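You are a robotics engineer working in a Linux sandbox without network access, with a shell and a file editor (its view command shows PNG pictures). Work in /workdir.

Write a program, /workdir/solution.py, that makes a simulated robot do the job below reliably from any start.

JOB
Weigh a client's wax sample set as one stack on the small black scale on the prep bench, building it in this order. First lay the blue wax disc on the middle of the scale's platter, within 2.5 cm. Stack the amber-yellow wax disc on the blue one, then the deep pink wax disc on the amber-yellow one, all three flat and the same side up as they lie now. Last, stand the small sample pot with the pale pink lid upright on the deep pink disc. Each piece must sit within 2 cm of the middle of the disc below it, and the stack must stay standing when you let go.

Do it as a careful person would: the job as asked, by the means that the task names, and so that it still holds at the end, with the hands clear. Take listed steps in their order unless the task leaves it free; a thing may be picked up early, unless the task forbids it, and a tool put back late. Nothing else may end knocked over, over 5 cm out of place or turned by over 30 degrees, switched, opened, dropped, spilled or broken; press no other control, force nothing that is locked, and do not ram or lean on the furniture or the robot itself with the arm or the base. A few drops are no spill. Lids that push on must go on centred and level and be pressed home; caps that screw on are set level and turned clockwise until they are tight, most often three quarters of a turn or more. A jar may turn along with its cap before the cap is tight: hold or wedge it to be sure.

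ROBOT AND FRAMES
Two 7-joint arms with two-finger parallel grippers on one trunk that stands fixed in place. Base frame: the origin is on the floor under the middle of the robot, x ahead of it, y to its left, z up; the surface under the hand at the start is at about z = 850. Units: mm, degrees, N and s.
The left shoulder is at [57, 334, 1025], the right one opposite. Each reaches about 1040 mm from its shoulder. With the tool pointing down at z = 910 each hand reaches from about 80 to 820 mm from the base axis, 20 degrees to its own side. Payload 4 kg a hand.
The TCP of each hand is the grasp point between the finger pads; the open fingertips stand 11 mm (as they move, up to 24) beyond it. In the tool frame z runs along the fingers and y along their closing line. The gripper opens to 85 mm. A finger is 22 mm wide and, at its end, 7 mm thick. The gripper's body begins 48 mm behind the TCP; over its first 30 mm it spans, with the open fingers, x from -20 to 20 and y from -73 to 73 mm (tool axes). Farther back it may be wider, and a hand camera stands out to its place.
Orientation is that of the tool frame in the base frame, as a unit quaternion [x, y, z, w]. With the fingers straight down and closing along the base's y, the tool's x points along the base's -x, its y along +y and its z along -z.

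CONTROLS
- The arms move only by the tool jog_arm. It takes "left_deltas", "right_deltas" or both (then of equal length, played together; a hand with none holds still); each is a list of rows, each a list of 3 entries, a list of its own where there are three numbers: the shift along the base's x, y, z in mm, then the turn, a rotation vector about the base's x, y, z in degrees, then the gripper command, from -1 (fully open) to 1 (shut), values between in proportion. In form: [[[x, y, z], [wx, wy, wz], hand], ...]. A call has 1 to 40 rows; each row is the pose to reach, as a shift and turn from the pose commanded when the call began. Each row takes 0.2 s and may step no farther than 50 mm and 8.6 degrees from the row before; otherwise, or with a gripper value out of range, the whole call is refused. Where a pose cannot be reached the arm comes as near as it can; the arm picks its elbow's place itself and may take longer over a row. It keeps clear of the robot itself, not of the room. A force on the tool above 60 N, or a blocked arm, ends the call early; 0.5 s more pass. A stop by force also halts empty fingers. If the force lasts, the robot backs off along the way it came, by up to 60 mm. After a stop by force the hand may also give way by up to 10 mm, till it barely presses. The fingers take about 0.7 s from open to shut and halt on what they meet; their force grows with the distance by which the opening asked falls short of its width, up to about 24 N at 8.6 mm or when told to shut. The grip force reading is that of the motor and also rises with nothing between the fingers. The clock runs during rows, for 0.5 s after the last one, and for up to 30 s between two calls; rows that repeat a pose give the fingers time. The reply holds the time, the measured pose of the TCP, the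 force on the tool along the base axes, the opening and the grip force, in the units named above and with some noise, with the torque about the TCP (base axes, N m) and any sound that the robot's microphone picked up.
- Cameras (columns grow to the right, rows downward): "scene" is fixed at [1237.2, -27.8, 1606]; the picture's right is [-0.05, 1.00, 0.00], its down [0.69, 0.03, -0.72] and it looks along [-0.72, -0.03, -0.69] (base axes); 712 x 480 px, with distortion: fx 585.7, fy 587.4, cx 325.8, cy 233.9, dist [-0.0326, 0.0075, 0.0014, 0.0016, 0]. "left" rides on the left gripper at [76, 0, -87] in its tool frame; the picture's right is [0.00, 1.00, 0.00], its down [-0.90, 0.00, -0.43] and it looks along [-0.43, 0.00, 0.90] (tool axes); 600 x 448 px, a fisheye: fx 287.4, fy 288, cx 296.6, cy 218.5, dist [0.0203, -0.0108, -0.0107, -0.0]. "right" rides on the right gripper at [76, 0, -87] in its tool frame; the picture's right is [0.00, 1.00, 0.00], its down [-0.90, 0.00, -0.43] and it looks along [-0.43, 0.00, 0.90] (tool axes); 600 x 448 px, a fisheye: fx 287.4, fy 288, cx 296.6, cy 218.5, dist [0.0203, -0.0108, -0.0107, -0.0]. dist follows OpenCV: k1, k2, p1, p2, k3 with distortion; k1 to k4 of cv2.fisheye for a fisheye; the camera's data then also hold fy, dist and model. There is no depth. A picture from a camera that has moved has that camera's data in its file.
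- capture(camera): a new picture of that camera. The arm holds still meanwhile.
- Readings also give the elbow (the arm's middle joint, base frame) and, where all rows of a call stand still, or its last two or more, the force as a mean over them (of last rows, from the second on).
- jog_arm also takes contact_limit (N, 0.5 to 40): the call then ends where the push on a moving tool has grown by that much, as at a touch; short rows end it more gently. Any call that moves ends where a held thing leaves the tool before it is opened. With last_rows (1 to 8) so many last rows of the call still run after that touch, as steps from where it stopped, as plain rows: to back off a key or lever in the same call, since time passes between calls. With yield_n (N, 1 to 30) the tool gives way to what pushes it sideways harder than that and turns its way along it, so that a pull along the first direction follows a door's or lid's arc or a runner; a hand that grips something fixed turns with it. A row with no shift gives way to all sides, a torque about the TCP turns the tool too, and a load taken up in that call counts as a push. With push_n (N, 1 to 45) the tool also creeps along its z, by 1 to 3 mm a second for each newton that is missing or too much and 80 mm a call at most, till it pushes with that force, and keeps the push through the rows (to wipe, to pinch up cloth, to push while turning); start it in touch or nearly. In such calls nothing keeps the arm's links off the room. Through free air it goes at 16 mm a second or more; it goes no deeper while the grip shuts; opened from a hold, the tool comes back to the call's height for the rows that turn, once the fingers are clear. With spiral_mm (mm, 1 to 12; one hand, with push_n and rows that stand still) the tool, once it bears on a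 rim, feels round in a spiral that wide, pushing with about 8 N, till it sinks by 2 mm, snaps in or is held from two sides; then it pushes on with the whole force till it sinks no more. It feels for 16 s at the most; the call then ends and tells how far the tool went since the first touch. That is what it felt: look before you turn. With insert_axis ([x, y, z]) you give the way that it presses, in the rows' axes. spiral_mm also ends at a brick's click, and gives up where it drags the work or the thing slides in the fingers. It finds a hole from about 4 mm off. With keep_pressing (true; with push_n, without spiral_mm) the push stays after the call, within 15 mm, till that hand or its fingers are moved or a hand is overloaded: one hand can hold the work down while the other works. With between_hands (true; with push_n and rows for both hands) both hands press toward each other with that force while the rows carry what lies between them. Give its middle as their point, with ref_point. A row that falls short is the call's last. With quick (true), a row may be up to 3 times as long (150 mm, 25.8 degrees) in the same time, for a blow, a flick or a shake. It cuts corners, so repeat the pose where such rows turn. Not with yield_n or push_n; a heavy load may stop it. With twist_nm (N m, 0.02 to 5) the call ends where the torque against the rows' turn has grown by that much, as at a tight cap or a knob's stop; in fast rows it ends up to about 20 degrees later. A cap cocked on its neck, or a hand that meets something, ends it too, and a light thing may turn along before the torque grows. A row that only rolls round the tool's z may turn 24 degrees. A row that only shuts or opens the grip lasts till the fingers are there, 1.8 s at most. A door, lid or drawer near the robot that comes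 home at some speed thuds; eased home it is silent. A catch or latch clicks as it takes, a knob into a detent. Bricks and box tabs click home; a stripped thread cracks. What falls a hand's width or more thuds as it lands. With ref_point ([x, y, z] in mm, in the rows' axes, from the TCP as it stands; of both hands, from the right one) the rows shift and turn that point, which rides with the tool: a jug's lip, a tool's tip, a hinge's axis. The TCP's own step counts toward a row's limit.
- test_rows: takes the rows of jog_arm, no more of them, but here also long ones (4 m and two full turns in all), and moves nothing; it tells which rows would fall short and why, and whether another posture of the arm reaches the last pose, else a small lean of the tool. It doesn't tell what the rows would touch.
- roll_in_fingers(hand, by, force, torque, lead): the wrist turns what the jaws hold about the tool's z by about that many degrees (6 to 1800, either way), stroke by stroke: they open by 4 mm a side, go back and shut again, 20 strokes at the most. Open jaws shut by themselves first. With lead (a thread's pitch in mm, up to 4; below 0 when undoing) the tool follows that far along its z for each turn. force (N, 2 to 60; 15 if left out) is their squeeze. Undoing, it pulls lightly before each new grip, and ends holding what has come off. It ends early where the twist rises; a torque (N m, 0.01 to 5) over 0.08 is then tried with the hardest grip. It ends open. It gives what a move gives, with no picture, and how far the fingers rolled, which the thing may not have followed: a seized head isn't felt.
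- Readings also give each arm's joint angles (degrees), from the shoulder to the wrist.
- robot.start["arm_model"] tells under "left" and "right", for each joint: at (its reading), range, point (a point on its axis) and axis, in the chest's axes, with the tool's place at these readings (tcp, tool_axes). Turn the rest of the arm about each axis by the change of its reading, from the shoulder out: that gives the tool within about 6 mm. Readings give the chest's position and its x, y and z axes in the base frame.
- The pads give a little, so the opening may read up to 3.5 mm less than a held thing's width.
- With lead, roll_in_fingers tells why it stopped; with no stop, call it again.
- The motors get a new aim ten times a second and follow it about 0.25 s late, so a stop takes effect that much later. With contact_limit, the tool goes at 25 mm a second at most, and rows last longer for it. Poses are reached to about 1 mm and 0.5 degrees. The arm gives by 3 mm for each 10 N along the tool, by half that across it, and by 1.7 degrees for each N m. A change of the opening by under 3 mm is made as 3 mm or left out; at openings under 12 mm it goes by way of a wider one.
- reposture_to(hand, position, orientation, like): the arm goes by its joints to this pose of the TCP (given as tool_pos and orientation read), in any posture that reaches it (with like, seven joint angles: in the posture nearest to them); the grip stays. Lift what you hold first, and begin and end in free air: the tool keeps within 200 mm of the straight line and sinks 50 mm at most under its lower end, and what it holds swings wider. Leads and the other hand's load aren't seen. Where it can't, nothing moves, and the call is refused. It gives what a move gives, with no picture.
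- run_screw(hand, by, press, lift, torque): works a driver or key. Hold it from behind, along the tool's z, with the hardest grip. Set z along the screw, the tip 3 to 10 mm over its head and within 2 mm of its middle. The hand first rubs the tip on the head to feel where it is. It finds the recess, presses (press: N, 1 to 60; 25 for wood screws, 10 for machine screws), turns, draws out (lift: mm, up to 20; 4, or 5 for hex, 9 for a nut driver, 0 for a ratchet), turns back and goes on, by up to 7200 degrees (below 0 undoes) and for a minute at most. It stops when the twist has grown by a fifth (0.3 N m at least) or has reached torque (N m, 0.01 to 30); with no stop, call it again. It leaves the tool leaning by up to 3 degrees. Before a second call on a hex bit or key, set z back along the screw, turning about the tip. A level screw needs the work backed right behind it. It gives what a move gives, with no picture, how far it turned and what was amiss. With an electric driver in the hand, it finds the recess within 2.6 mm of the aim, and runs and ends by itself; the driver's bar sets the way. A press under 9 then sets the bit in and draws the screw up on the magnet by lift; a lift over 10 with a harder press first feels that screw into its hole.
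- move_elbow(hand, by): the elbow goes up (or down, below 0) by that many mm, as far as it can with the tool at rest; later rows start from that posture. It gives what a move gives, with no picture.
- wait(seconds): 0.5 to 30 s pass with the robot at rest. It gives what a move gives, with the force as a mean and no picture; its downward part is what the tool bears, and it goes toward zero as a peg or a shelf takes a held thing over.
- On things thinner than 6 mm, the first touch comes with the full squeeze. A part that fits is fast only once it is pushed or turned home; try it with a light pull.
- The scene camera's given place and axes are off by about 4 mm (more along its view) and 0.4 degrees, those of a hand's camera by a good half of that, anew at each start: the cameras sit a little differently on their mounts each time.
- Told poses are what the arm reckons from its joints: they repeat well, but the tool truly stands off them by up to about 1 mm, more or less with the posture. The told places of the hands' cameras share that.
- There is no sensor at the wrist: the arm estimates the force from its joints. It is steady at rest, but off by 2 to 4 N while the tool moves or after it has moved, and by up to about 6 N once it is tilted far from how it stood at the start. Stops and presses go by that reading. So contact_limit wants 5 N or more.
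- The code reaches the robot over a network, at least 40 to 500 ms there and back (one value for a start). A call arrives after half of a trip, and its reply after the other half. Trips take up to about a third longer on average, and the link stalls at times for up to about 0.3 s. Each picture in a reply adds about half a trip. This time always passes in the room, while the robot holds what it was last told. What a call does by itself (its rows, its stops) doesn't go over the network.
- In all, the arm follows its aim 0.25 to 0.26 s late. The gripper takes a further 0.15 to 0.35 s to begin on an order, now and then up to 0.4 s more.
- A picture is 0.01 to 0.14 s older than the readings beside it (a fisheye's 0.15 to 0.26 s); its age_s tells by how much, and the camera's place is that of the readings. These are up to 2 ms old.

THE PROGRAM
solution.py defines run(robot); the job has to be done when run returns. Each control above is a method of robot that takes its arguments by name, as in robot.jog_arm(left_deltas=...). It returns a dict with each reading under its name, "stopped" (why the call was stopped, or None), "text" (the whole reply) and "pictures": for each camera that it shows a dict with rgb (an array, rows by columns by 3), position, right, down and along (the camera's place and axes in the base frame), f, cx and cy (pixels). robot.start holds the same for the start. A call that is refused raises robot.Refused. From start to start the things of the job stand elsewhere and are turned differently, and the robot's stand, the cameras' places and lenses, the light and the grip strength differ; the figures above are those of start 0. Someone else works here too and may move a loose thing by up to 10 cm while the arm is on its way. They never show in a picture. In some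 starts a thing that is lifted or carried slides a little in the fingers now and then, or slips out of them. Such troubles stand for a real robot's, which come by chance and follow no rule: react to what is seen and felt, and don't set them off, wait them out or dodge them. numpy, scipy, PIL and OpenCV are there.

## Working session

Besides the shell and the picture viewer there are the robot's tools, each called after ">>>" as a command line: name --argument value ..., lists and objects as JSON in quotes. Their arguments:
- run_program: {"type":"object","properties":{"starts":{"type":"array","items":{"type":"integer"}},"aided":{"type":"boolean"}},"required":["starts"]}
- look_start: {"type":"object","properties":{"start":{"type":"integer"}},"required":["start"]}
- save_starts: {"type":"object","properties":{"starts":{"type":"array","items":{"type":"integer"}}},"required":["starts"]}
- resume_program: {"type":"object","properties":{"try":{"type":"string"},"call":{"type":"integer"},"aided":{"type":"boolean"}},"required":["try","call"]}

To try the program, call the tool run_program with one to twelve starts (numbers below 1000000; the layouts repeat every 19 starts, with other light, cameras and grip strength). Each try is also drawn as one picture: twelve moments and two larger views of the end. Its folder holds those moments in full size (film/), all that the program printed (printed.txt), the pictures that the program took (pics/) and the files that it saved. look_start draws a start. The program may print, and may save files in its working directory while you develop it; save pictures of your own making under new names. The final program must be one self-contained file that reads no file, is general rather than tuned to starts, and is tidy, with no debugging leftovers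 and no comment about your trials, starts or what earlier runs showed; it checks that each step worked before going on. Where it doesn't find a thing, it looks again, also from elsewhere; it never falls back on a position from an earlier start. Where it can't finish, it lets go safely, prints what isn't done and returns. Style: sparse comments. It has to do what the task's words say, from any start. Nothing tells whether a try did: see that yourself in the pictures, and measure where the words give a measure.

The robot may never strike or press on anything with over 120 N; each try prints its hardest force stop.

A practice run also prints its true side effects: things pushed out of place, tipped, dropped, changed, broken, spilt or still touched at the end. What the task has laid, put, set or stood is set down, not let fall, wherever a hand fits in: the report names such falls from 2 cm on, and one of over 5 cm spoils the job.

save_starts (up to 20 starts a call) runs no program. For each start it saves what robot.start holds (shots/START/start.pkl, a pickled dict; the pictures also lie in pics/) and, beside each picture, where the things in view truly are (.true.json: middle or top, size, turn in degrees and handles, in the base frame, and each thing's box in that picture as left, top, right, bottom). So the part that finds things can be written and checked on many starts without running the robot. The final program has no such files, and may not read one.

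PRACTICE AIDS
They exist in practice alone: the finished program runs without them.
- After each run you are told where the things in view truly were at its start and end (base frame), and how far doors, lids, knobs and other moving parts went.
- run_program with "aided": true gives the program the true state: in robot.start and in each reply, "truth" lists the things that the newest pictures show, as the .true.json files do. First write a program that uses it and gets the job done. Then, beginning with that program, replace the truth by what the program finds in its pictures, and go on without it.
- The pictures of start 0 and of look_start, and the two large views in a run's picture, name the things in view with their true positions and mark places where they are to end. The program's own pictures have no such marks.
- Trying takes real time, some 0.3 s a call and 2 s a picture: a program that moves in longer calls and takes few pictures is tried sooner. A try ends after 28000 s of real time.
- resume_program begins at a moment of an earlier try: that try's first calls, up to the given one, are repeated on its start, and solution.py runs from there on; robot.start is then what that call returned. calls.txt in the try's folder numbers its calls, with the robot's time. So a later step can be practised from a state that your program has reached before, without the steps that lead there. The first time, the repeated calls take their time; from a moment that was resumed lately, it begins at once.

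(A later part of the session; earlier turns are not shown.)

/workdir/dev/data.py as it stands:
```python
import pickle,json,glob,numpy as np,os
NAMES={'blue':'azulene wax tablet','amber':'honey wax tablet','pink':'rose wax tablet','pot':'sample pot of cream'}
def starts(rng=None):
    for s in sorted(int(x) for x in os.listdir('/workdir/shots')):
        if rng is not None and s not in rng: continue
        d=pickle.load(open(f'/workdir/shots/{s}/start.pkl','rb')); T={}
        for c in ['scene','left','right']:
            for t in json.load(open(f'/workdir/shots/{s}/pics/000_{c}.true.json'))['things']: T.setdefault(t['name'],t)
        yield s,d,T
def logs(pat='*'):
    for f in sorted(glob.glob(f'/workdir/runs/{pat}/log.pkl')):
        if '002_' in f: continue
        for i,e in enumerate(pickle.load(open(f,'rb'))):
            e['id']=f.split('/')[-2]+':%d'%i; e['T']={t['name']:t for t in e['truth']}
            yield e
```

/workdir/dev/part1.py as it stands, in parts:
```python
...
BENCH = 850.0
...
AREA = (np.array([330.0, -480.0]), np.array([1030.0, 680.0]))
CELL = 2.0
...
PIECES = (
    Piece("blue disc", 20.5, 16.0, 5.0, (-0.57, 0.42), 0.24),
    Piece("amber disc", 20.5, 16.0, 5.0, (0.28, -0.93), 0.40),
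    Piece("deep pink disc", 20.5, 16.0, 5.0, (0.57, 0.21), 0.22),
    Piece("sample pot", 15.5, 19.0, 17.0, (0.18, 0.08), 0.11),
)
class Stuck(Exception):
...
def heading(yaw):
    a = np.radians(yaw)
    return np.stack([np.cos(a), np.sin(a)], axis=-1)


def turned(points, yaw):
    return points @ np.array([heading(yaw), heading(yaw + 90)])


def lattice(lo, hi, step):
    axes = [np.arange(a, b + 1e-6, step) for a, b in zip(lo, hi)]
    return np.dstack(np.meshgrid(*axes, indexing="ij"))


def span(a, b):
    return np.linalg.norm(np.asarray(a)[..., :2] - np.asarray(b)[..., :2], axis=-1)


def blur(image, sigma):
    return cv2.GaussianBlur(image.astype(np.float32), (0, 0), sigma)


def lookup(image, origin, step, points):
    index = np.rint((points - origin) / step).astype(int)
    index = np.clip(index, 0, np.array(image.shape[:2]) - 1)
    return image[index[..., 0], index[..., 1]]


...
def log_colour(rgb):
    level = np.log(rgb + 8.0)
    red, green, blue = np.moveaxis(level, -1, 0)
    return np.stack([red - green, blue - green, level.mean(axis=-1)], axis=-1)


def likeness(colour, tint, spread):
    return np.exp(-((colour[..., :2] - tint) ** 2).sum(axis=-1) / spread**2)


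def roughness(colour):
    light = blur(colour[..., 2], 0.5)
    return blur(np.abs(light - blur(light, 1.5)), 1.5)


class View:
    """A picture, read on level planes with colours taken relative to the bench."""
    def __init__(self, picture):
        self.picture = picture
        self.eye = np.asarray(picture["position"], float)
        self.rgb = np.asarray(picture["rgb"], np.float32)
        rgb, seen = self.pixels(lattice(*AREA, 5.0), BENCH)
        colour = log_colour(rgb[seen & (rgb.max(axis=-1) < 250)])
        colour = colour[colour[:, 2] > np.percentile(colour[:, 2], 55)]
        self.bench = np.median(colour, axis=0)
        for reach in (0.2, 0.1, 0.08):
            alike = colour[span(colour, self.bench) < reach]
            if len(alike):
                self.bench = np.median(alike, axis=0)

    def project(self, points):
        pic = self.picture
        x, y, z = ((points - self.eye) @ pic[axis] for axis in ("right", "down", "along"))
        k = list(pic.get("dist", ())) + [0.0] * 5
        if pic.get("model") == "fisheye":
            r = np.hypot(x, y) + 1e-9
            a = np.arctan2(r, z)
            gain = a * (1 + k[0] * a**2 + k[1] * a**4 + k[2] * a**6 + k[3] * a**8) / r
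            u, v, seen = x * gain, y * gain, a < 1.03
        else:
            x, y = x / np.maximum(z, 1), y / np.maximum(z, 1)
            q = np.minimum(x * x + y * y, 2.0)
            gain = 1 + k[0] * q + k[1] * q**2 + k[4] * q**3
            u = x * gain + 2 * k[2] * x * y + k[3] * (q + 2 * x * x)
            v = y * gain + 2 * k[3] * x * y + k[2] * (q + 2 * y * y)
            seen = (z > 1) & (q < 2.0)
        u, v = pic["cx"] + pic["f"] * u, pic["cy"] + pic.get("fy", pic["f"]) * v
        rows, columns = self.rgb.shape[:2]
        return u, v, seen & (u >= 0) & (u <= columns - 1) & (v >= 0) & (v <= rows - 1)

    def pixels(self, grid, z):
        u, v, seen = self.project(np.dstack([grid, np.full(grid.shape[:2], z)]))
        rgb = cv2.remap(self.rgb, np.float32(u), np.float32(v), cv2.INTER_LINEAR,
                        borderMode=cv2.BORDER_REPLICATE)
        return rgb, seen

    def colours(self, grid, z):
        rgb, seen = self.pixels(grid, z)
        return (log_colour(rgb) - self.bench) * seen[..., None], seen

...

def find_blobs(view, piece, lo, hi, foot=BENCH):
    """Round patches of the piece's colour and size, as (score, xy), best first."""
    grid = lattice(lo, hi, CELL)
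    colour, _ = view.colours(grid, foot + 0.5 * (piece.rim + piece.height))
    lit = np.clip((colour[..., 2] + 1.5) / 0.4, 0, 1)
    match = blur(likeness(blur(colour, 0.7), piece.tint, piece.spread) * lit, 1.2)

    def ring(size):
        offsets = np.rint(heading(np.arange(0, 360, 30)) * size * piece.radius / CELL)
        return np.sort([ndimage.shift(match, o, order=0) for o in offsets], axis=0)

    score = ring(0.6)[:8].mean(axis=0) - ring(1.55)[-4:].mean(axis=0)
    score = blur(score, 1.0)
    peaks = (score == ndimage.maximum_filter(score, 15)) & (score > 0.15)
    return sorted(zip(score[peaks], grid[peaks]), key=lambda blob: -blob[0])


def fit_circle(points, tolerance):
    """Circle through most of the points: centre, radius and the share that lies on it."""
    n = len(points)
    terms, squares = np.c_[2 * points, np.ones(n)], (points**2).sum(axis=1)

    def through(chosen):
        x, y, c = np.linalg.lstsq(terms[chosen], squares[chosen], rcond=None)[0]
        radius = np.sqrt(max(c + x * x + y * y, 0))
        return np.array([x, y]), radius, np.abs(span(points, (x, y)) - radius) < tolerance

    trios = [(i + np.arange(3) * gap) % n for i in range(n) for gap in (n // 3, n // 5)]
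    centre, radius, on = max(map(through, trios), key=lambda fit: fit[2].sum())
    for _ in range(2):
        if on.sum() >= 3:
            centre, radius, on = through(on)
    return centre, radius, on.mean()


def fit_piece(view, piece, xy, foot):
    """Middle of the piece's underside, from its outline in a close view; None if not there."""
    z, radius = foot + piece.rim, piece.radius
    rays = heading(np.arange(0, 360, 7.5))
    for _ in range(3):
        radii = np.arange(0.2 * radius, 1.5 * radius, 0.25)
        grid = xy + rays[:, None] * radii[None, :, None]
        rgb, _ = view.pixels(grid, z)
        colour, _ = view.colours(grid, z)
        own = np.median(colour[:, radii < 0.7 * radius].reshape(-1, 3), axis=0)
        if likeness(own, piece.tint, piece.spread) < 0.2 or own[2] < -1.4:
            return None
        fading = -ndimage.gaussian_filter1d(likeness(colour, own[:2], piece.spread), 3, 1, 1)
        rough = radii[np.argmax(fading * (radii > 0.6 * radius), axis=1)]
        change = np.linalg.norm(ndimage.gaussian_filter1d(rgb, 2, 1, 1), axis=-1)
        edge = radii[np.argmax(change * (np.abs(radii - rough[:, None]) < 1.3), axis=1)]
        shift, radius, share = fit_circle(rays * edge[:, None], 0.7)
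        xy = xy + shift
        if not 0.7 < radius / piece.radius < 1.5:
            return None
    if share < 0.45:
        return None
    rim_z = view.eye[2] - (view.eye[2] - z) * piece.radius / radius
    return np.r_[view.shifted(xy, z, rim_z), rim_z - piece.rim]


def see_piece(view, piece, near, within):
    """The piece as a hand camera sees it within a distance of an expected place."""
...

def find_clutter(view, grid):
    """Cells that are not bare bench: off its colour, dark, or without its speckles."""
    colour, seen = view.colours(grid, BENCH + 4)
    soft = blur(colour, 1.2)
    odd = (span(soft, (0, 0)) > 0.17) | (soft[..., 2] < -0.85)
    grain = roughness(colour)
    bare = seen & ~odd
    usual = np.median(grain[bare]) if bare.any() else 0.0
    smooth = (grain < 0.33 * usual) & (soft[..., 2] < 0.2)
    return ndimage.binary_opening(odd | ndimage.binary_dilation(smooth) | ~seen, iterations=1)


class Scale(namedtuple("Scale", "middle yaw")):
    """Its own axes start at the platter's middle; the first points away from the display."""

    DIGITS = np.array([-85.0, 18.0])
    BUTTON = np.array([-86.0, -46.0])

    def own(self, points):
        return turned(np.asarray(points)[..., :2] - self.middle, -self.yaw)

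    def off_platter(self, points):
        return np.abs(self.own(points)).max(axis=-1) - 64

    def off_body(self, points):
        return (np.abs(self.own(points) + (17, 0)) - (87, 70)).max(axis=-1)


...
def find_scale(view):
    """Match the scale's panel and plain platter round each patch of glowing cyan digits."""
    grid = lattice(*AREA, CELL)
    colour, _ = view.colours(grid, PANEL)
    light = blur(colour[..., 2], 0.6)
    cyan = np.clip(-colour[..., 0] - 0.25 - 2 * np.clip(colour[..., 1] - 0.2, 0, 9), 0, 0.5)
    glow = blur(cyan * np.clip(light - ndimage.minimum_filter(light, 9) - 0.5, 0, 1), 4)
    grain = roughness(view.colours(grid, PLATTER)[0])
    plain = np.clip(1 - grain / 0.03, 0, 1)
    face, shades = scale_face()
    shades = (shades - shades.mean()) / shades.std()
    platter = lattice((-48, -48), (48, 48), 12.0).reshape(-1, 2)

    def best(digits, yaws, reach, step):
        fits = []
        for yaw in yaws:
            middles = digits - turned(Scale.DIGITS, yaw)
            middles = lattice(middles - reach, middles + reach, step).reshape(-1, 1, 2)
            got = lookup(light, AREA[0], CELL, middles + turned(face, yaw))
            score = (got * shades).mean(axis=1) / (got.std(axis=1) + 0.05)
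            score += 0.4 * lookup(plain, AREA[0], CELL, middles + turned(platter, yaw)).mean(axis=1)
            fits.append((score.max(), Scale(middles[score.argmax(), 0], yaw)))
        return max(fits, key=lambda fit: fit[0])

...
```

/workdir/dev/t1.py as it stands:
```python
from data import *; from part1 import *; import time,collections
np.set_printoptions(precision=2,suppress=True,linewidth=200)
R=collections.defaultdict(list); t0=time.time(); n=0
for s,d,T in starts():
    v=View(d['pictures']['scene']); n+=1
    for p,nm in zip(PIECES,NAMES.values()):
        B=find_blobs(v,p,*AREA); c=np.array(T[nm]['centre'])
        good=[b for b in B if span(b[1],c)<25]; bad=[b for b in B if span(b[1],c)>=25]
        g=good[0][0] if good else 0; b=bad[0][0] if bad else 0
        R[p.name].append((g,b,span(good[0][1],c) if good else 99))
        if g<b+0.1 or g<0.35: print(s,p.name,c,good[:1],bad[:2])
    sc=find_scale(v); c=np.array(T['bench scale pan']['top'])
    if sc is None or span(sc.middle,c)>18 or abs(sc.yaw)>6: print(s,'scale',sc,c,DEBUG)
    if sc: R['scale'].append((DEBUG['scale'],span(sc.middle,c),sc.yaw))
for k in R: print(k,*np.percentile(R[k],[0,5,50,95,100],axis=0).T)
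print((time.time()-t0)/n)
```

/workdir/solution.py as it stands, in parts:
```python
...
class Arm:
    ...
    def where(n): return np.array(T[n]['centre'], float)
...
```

```bash
cd /workdir/dev; cat > t2.py <<'E'
from data import *; from part1 import *; import time,collections,sys
np.set_printoptions(precision=1,suppress=True,linewidth=200)
R=collections.defaultdict(list); P=dict(zip(NAMES.values(),PIECES))
for e in logs(*sys.argv[1:]):
    if e['cam']=='scene': continue
    v=View(e['pic'])
    if e['tag']=='scale':
        sc=find_scale(v); print(e['id'],sc and (sc.middle-e['T']['bench scale pan']['top'][:2],sc.yaw),DEBUG); continue
    todo=[(e['name'],e['tag'])]
    if e['tag']=='before' and e['cam']=='right' and list(P).index(e['name'])>0: todo.append((list(P)[list(P).index(e['name'])-1],'stack'))
    for n,tag in todo:
        p=P[n]; t=e['T'][n]; c=np.r_[t['centre'][:2],t['centre'][2]-p.height/2]
        f=see_piece(v,p,c+np.array([5,-4,3]),40)
        if f is None: print(e['id'],tag,p.name,'none',c-e['tcp']); continue
        ax=Rotation.from_quat(e['rot']).apply([0,0,1]); yaw=np.degrees(np.arctan2(ax[1],ax[0]))
        R[e['id'].split(':')[0],e['cam'],p.radius,tag if tag in('hover','stack','after','low') else 'near'].append(np.r_[turned((f-c)[:2],-yaw),(f-c)[2]])
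for k in sorted(R): print(k,len(R[k]),np.mean(R[k],0),np.std(R[k],0))
E
python3 t2.py
```

```text
006_start1:0 (array([0.2, 1.1]), np.float64(0.75)) {'scale': np.float64(1.1761765194852054)}
006_start1:13 low amber disc none [-57.3  14.  -58. ]
006_start12:0 (array([-1.8,  3.1]), np.float64(0.75)) {'scale': np.float64(1.1219682594470501)}
006_start2:0 (array([0., 0.]), np.float64(0.0)) {'scale': np.float64(1.09242729968308)}
('006_start1', 'right', 15.5, 'after') 1 [ 2.3  0.8 -1.4] [0. 0. 0.]
('006_start1', 'right', 15.5, 'hover') 1 [ 1.7  1.7 -8.4] [0. 0. 0.]
('006_start1', 'right', 15.5, 'low') 1 [ 2.4 -0.3 -4.9] [0. 0. 0.]
('006_start1', 'right', 15.5, 'near') 5 [ 1.1  0.2 -4.1] [0.4 0.3 0.6]
('006_start1', 'right', 20.5, 'after') 3 [ 0.7  0.5 -4.8] [0.9 0.9 0.5]
('006_start1', 'right', 20.5, 'hover') 5 [ 1.4 -0.  -7.4] [0.8 0.5 2.4]
('006_start1', 'right', 20.5, 'low') 3 [ 1.   0.4 -3.6] [0.2 0.5 0.8]
('006_start1', 'right', 20.5, 'near') 15 [ 1.   0.3 -2.7] [0.4 0.4 0.6]
('006_start1', 'right', 20.5, 'stack') 3 [ 2.8 -1.2 -3.9] [1.7 2.1 4.3]
('006_start12', 'left', 15.5, 'after') 1 [-1.3  0.3 -4.3] [0. 0. 0.]
('006_start12', 'left', 15.5, 'hover') 2 [ 0.4 -1.  -8.3] [0.  0.  2.2]
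('006_start12', 'left', 15.5, 'low') 2 [-8.9  6.2 -1.2] [7.9 8.5 2.6]
('006_start12', 'left', 15.5, 'near') 5 [-0.4 -0.9 -3.4] [0.3 0.4 0.6]
('006_start12', 'left', 20.5, 'after') 1 [ 0.7 -0.2 -5.5] [0. 0. 0.]
('006_start12', 'left', 20.5, 'hover') 1 [ 0.7 -1.1 -6.7] [0. 0. 0.]
('006_start12', 'left', 20.5, 'low') 1 [ 0.  -1.  -3.2] [0. 0. 0.]
('006_start12', 'left', 20.5, 'near') 5 [ 0.1 -0.7 -1.4] [0.3 0.1 0.7]
('006_start12', 'right', 15.5, 'after') 1 [-0.1  1.  -4.9] [0. 0. 0.]
('006_start12', 'right', 15.5, 'hover') 1 [ 0.8  1.2 -4.4] [0. 0. 0.]
('006_start12', 'right', 15.5, 'low') 1 [ 0.2  1.9 -1.4] [0. 0. 0.]
('006_start12', 'right', 15.5, 'near') 5 [-0.6  1.3 -3.3] [0.3 0.4 0.5]
('006_start12', 'right', 20.5, 'after') 3 [-0.8  1.9 -4.3] [0.7 0.1 0.8]
('006_start12', 'right', 20.5, 'hover') 3 [ 1.  -0.6 -5.8] [0.4 1.  0.8]
('006_start12', 'right', 20.5, 'low') 3 [ 0.1  1.1 -3.7] [0.7 0.7 1.2]
('006_start12', 'right', 20.5, 'near') 15 [-0.2  1.  -1.5] [0.3 0.4 0.8]
('006_start12', 'right', 20.5, 'stack') 3 [ 1.  -1.5 -2.5] [2.3 2.5 5.3]
('006_start2', 'left', 20.5, 'after') 1 [-1.4 -2.8  2.5] [0. 0. 0.]
('006_start2', 'left', 20.5, 'hover') 2 [-1.8 -2.2  0.2] [0.1 0.3 0.4]
('006_start2', 'left', 20.5, 'low') 2 [-4.4 -9.   5.8] [1.2 6.5 3.3]
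('006_start2', 'left', 20.5, 'near') 5 [-2.9 -2.1  4.6] [0.3 0.4 0.5]
('006_start2', 'right', 15.5, 'after') 1 [ 2.5  3.3 -9. ] [0. 0. 0.]
('006_start2', 'right', 15.5, 'hover') 1 [  1.9   2.7 -11.2] [0. 0. 0.]
('006_start2', 'right', 15.5, 'low') 1 [ 0.8  1.6 -8.4] [0. 0. 0.]
('006_start2', 'right', 15.5, 'near') 5 [ 1.2  1.4 -7.4] [0.4 0.4 0.9]
('006_start2', 'right', 20.5, 'after') 3 [ 1.6  2.4 -8.5] [0.4 0.2 0.5]
('006_start2', 'right', 20.5, 'hover') 3 [  1.5   1.7 -10. ] [0.5 0.5 1.5]
('006_start2', 'right', 20.5, 'low') 3 [ 1.   1.2 -8.2] [0.1 0.2 0.7]
('006_start2', 'right', 20.5, 'near') 15 [ 1.1  1.3 -6.6] [0.5 0.4 0.6]
('006_start2', 'right', 20.5, 'stack') 3 [ 2.1  0.7 -4.6] [1.  0.9 1.3]
```

```bash
cd /workdir/dev; python3 - <<'E'
from data import *; from part1 import *
np.set_printoptions(precision=2,suppress=True,linewidth=200)
o=[];res=[]
for s,d,T in starts():
    v=View(d['pictures']['scene']); sc=find_scale(v); off=sc.middle-T['bench scale pan']['top'][:2]
    for p,nm in zip(PIECES,NAMES.values()):
        c=np.array(T[nm]['centre']); B=[b for b in find_blobs(v,p,c[:2]-70,c[:2]+70) if span(b[1],c)<35]
        if B: res.append((span(B[0][1],c),span(B[0][1]-off,c)))
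        if p is PIECES[3] and (not B or B[0][0]<0.5):
            g=lattice(c[:2]-80,c[:2]+80,0.5); col,_=v.colours(g,866); print(s,B,v.bench,np.median(col[145:175,145:175].reshape(-1,3),0))
            o.append(np.vstack([v.pixels(g,866)[0],np.dstack([128+400*col[...,0],128+0*col[...,0],128+400*col[...,1]])]))
print(np.percentile(res,[50,90,100],axis=0))
cv2.imwrite('a.png',np.clip(np.hstack(o[:5]),0,255).astype(np.uint8)[:,:,::-1])
E
```

```text
8 [(np.float32(0.45269236), array([502.,  98.]))] [ 0.3  -0.02  5.12] [ 0.18  0.1  -0.02]
27 [(np.float32(0.44320834), array([502., 110.]))] [ 0.29 -0.05  5.13] [ 0.22  0.1  -0.09]
29 [(np.float32(0.4031951), array([449.,  88.]))] [0.29 0.   5.26] [ 0.19  0.08 -0.08]
32 [] [ 0.31 -0.05  5.09] [ 0.22  0.11 -0.07]
41 [(np.float32(0.47303563), array([615.,  71.]))] [ 0.31 -0.01  5.2 ] [ 0.17  0.08 -0.01]
48 [(np.float32(0.32729492), array([447.,  92.]))] [ 0.38 -0.05  5.1 ] [ 0.2   0.1  -0.08]
51 [(np.float32(0.47002363), array([501., 150.]))] [ 0.29 -0.04  5.2 ] [ 0.16  0.07 -0.03]
55 [(np.float32(0.43711558), array([836., -50.]))] [ 0.31 -0.04  5.24] [0.11 0.06 0.02]
[[ 6.32  5.84]
 [12.65 10.63]
 [25.06 19.85]]
```

View /workdir/dev/a.png

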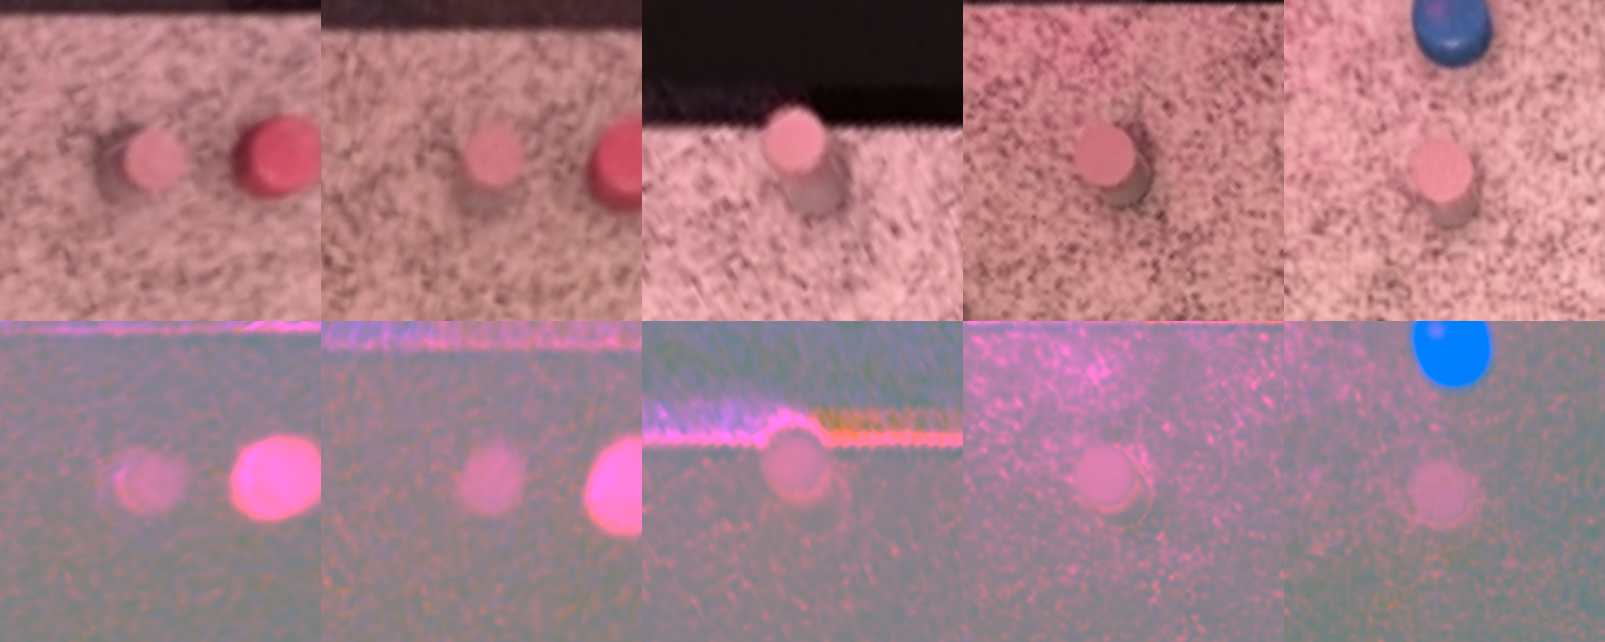

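```bash
cd /workdir/dev; python3 - <<'E'
s=open('part1.py').read()
a=s.index('def find_blobs'); b=s.index('def fit_circle')
s=s[:a]+'''def find_blobs(view, piece, lo, hi, foot=BENCH):
    """Round patches of the piece's colour and size, as (score, xy), best first."""
    grid = lattice(lo, hi, CELL)
    colour, _ = view.colours(grid, foot + 0.5 * (piece.rim + piece.height))
    lit = np.clip((colour[..., 2] + 1.5) / 0.4, 0, 1)
    match = blur(likeness(blur(colour, 0.7), piece.tint, piece.spread) * lit, 1.2)
    # Reflections can tint the bench like a pale piece, but they leave it speckled.
    plain = 1.0
    if span(piece.tint, (0, 0)) < 0.3:
        plain = 1 / (1 + (roughness(colour) / (0.6 * view.grain)) ** 4)

    def ring(image, size):
        offsets = np.rint(heading(np.arange(0, 360, 30)) * size * piece.radius / CELL)
        return np.sort([ndimage.shift(image, o, order=0) for o in offsets], axis=0)

    inside = ring(match, 0.6)[:8].mean(axis=0) * plain
    score = blur(inside - ring(match * plain, 1.55)[-4:].mean(axis=0), 1.0)
    peaks = (score == ndimage.maximum_filter(score, 15)) & (score > 0.15)
    return sorted(zip(score[peaks], grid[peaks]), key=lambda blob: -blob[0])


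'''+s[b:]
a=s.index('        rgb, seen = self.pixels(lattice(*AREA, 5.0), BENCH)'); b=s.index('    def project')
s=s[:a]+'''        grid = lattice(*AREA, CELL)
        rgb, seen = self.pixels(grid, BENCH)
        seen &= (rgb.max(axis=-1) < 253) & (span(grid, self.eye) < 1.3 * (self.eye[2] - BENCH))
        if seen.sum() < 500:
            raise Stuck("a camera does not show the bench")
        colour = log_colour(rgb)
        bare = seen & (colour[..., 2] >= np.percentile(colour[seen, 2], 55))
        for reach in (0.3, 0.15, 0.08):
            self.bench = np.median(colour[bare], axis=0)
            off = span(colour, self.bench)
            bare &= off <= max(reach, off[bare].min())
        self.grain = max(np.percentile(roughness(colour)[bare], 60), 0.015)

'''+s[b:]
s=s.replace('''    grain = roughness(colour)
    bare = seen & ~odd
    usual = np.median(grain[bare]) if bare.any() else 0.0
    smooth = (grain < 0.33 * usual) & (soft[..., 2] < 0.2)
''','''    smooth = (roughness(colour) < 0.3 * view.grain) & (soft[..., 2] < 0.25)
''')
s=s.replace('16.0, 5.0, (','16.0, 4.0, (')
s=s.replace("    rim_z = view.eye[2] - (view.eye[2] - z) * piece.radius / radius\n","    depth = view.eye[2] - z\n    radius += 0.45 * depth / view.picture[\"f\"]  # blur eats into the outline\n    rim_z = view.eye[2] - depth * piece.radius / radius\n")
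open('part1.py','w').write(s)
E
python3 t1.py; python3 t2.py | grep -v "'stack'\|after" | head -40
python3 - <<'E'
from data import *; from part1 import *
o=[]
for s,d,T in starts([2,17,32,14,5,45]):
    v=View(d['pictures']['scene']); g=lattice(*AREA,CELL); m=find_clutter(v,g); im=v.pixels(g,854)[0]; im[m]=im[m]*0.6+(0,100,0); o.append(im); print(s,round(v.grain,3),end='; ')
cv2.imwrite('a.png',np.clip(np.vstack([np.hstack(o[:3]),np.hstack(o[3:])]),0,255).astype(np.uint8)[:,:,::-1])
o=[]
for e in logs():
    if e['tag']=='hover':
        v=View(e['pic']); c=np.array(e['T'][e['name']]['centre'][:2]); g=lattice(c-100,c+100,CELL); m=find_clutter(v,g); im=v.pixels(g,854)[0]; im[m]=im[m]*0.6+(0,100,0); o.append(cv2.resize(im,(290,290))); print(round(v.grain,3),end=' ')
cv2.imwrite('b.png',np.clip(np.vstack([np.hstack(o[-12:-6]),np.hstack(o[-6:])]),0,255).astype(np.uint8)[:,:,::-1])
a=cv2.imread('a.png'); b=cv2.imread('b.png'); cv2.imwrite('a.png',np.vstack([a[:,:1740],b]))
E
```

```text
34 scale Scale(middle=array([ 798.76, -184.11]), yaw=np.float64(-0.75)) [ 810. -170.  883.] {'scale': np.float64(1.2246162643690108)}
blue disc [0.65 0.69 0.8  0.91 0.91] [0.   0.   0.   0.19 0.28] [ 1.41  1.94  7.   15.78 17.49]
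amber disc [0.73 0.77 0.85 0.92 0.92] [0. 0. 0. 0. 0.] [ 1.    1.    6.08 16.92 21.1 ]
deep pink disc [0.81 0.82 0.89 0.91 0.93] [0.   0.   0.   0.19 0.25] [ 0.    2.75  6.4  13.59 23.26]
sample pot [0.53 0.6  0.82 0.9  0.91] [0.   0.   0.28 0.48 0.68] [ 1.    2.75  6.32 13.13 15.  ]
scale [0.93 1.03 1.16 1.24 1.25] [ 0.77  2.    7.12 14.14 18.04] [-1.5  -0.75  0.    0.75  0.75]
0.7009199877916756
006_start1:0 (array([0.2, 1.1]), np.float64(0.75)) {'scale': np.float64(1.1761764605933955)}
006_start1:13 low amber disc none [-57.3  14.  -58. ]
006_start12:0 (array([-1.8,  3.1]), np.float64(0.75)) {'scale': np.float64(1.121968245453996)}
006_start2:0 (array([0., 0.]), np.float64(0.0)) {'scale': np.float64(1.0924273679442063)}
('006_start1', 'right', 15.5, 'hover') 1 [ 1.3  1.6 -2.3] [0. 0. 0.]
('006_start1', 'right', 15.5, 'low') 1 [ 2.7 -0.3 -2.4] [0. 0. 0.]
('006_start1', 'right', 15.5, 'near') 5 [ 1.3  0.1 -2.5] [0.4 0.3 0.6]
('006_start1', 'right', 20.5, 'hover') 5 [ 1.1 -0.1 -1.7] [0.8 0.5 2.3]
('006_start1', 'right', 20.5, 'low') 3 [ 1.2  0.5 -0.3] [0.2 0.6 0.8]
('006_start1', 'right', 20.5, 'near') 15 [ 1.2  0.3 -0.5] [0.4 0.4 0.6]
('006_start12', 'left', 15.5, 'hover') 2 [ 0.1 -1.  -2.2] [0.1 0.1 2.8]
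('006_start12', 'left', 15.5, 'low') 2 [-8.8  6.5  0.9] [8.1 8.8 2.3]
('006_start12', 'left', 15.5, 'near') 5 [ 0.1 -0.9 -0.9] [0.2 0.5 1.4]
('006_start12', 'left', 20.5, 'hover') 1 [ 0.5 -1.1 -1.5] [0. 0. 0.]
('006_start12', 'left', 20.5, 'low') 1 [ 0.2 -1.1 -0.1] [0. 0. 0.]
('006_start12', 'left', 20.5, 'near') 5 [ 0.2 -0.7  0.9] [0.3 0.1 0.8]
('006_start12', 'right', 15.5, 'hover') 1 [0.5 1.1 1.2] [0. 0. 0.]
('006_start12', 'right', 15.5, 'low') 1 [0.5 1.9 1. ] [0. 0. 0.]
('006_start12', 'right', 15.5, 'near') 5 [-0.4  1.2 -1.6] [0.3 0.5 0.5]
('006_start12', 'right', 20.5, 'hover') 3 [ 0.8 -0.6 -0.4] [0.4 0.9 0.8]
('006_start12', 'right', 20.5, 'low') 3 [ 0.3  1.  -0.6] [0.7 0.7 1.2]
('006_start12', 'right', 20.5, 'near') 15 [-0.1  1.   1. ] [0.3 0.4 0.7]
('006_start2', 'left', 20.5, 'hover') 2 [-2.  -2.2  5.4] [0.1 0.3 0.4]
('006_start2', 'left', 20.5, 'low') 2 [-4.3 -8.9  8. ] [1.3 6.5 2.6]
('006_start2', 'left', 20.5, 'near') 5 [-2.7 -2.1  6.8] [0.3 0.4 0.3]
('006_start2', 'right', 15.5, 'hover') 1 [ 1.6  2.7 -5.3] [0. 0. 0.]
('006_start2', 'right', 15.5, 'low') 1 [ 1.1  1.6 -5.8] [0. 0. 0.]
('006_start2', 'right', 15.5, 'near') 5 [ 1.4  1.4 -5.5] [0.4 0.4 0.8]
('006_start2', 'right', 20.5, 'hover') 3 [ 1.2  1.7 -3.9] [0.5 0.5 1.5]
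('006_start2', 'right', 20.5, 'low') 3 [ 1.2  1.2 -4.9] [0.1 0.1 0.6]
('006_start2', 'right', 20.5, 'near') 15 [ 1.2  1.3 -4. ] [0.5 0.4 0.6]
2 0.033; 5 0.044; 14 0.053; 17 0.038; 32 0.047; 45 0.046; 0.047 0.046 0.044 0.044 0.043 0.046 0.044 0.049 0.049 0.047 0.045 0.046 0.048 0.051 0.048 0.05 0.051 0.053 0.053 
```

View /workdir/dev/a.png

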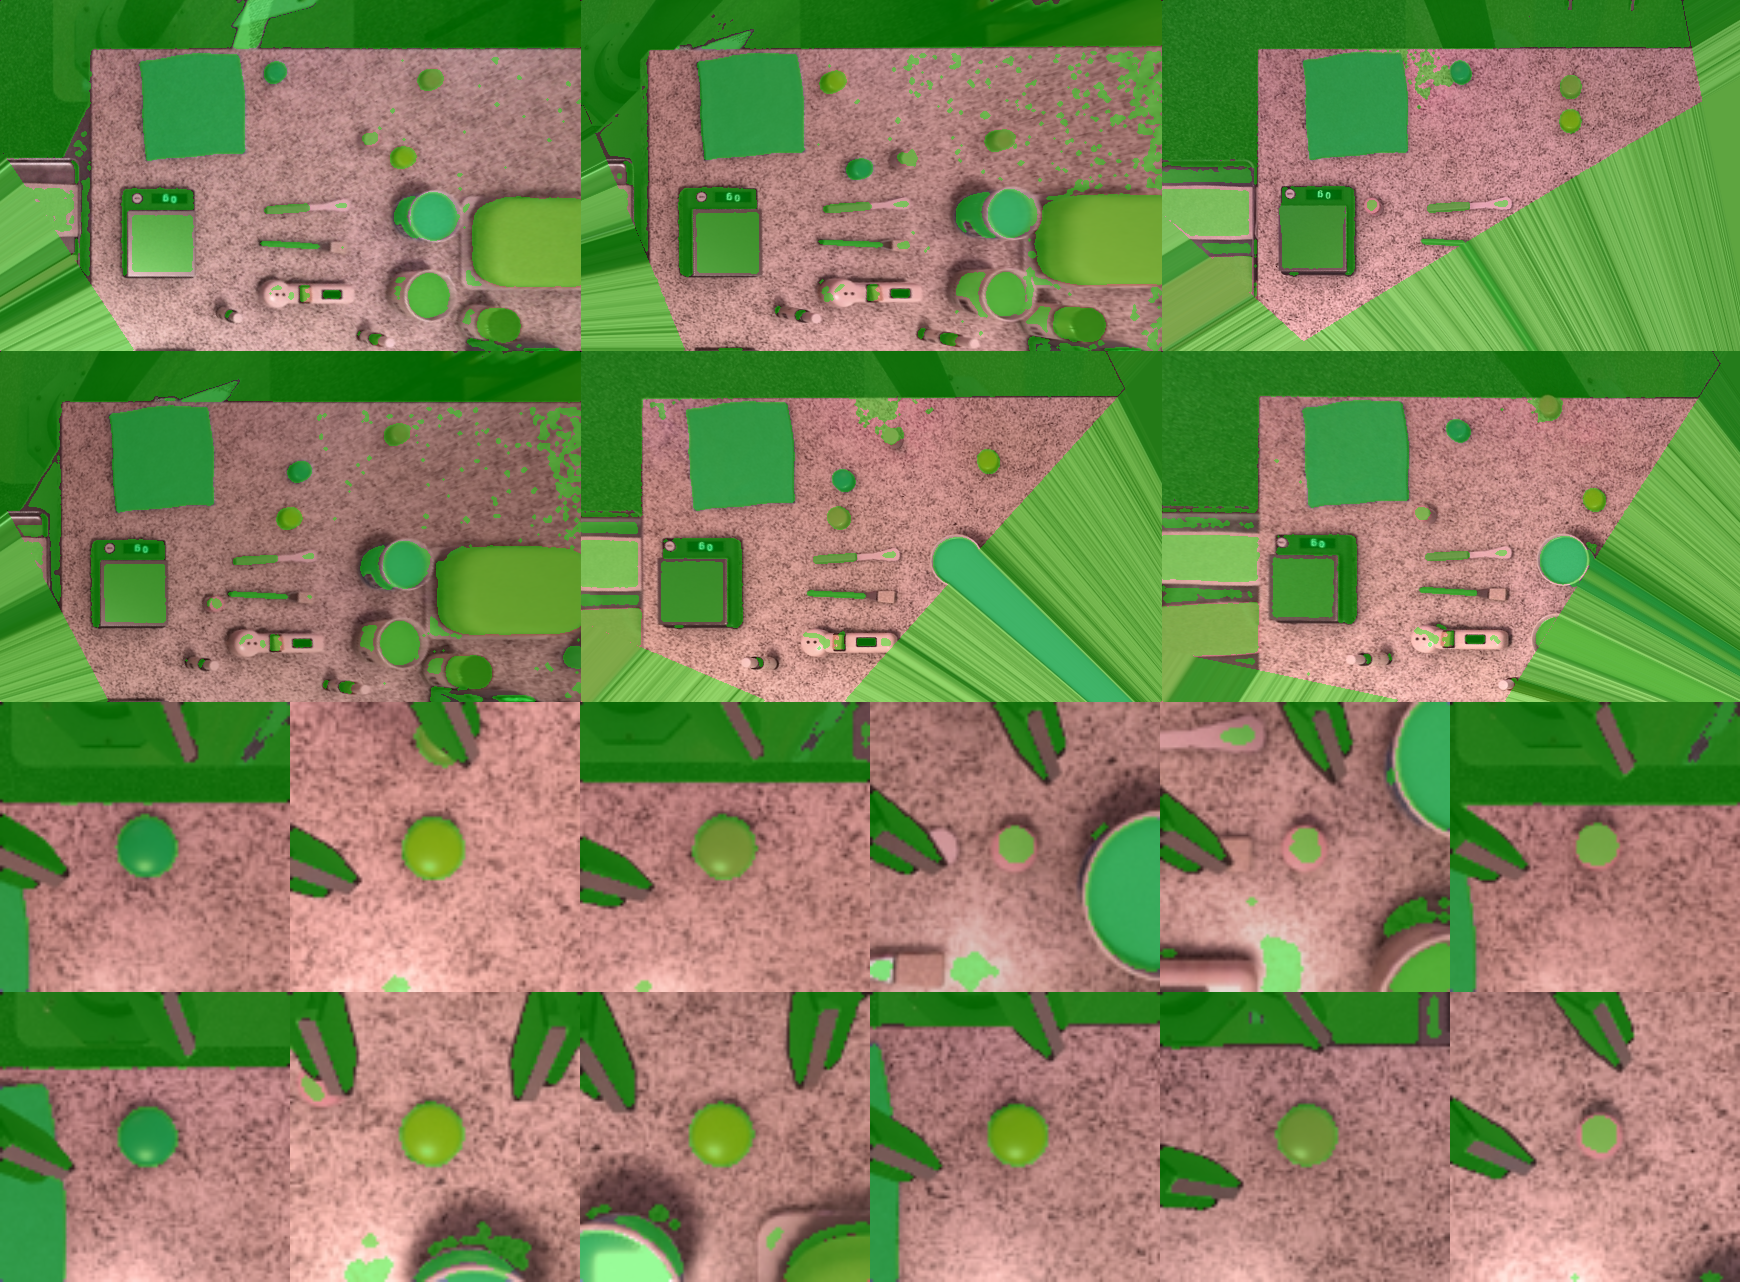

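```bash
cd /workdir/dev; python3 - <<'E'
s=open('part1.py').read()
a=s.index('def find_clutter'); b=s.index('class Scale')
s=s[:a]+'''def find_clutter(view, grid, step):
    """Masks of the things on the bench, of its bare top, and of what is blue."""
    colour, seen = view.colours(grid, BENCH + 4)
    soft = blur(colour, 2.4 / step)
    lit = seen & (soft[..., 2] > -0.6)
    coloured = seen & (span(soft, (0, 0)) > np.where(lit, 0.26, 0.4))
    light = blur(colour[..., 2], 0.8)
    window = round_mask(2.5 if step >= CELL else 3)
    contrast = cv2.dilate(light, window) - cv2.erode(light, window)
    speckled = lit & ~coloured
    usual = blur(np.minimum(contrast, 0.35) * speckled, 40 / step) / (blur(speckled, 40 / step) + 1e-3)
    smooth = speckled & (contrast < 0.3 * usual) & (soft[..., 1] < 0.03 + 2 * (soft[..., 0] + 0.08))
    smooth = ndimage.binary_dilation(drop_specks(smooth, 40 / step**2), round_mask(5 / step))
    things = drop_specks(coloured, 80 / step**2) | smooth
    return things, lit & ~things, likeness(soft, PIECES[0].tint, 0.3) > 0.4


def wide_parts(mask, radius, step):
    core = ndimage.distance_transform_edt(mask) * step > radius
    return core if not core.any() else ndimage.distance_transform_edt(~core) * step < radius + 1


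'''+s[b:]
s=s.replace('''def lookup(''','''def round_mask(radius):
    reach = int(radius)
    return np.uint8(span(lattice((-reach, -reach), (reach, reach), 1), (0, 0)) <= radius)


def drop_specks(mask, area):
    labels, _ = ndimage.label(mask)
    return mask & (np.bincount(labels.ravel()) >= area)[labels]


def lookup(''')
open('part1.py','w').write(s)
E
cat > t3.py <<'E'
from data import *; from part1 import *
o=[]
def paint(im,m):
    im[m[0]]=im[m[0]]*0.6+(0,100,0); k=~m[0]&~m[1]; im[k]=im[k]*0.5+(0,0,120); return im
for s,d,T in starts([2,17,32,14,5,45]):
    v=View(d['pictures']['scene']); g=lattice(*AREA,CELL); o.append(paint(v.pixels(g,854)[0],find_clutter(v,g,CELL)))
a=np.vstack([np.hstack(o[:3]),np.hstack(o[3:])])
o=[]
for e in logs():
    if e['tag']=='hover':
        v=View(e['pic']); c=np.array(e['T'][e['name']]['centre'][:2]); g=lattice(c-140,c+140,1); o.append(cv2.resize(paint(v.pixels(g,854)[0],find_clutter(v,g,1)),(290,290)))
o=[o[i] for i in (0,1,4,5,7,9,10,11,13,15,17,18)]
b=np.vstack([np.hstack(o[:6]),np.hstack(o[6:])])
cv2.imwrite('a.png',np.clip(np.vstack([a[:,:1740],b]),0,255).astype(np.uint8)[:,:,::-1])
E
python3 t3.py
```

```text
(no output)
```

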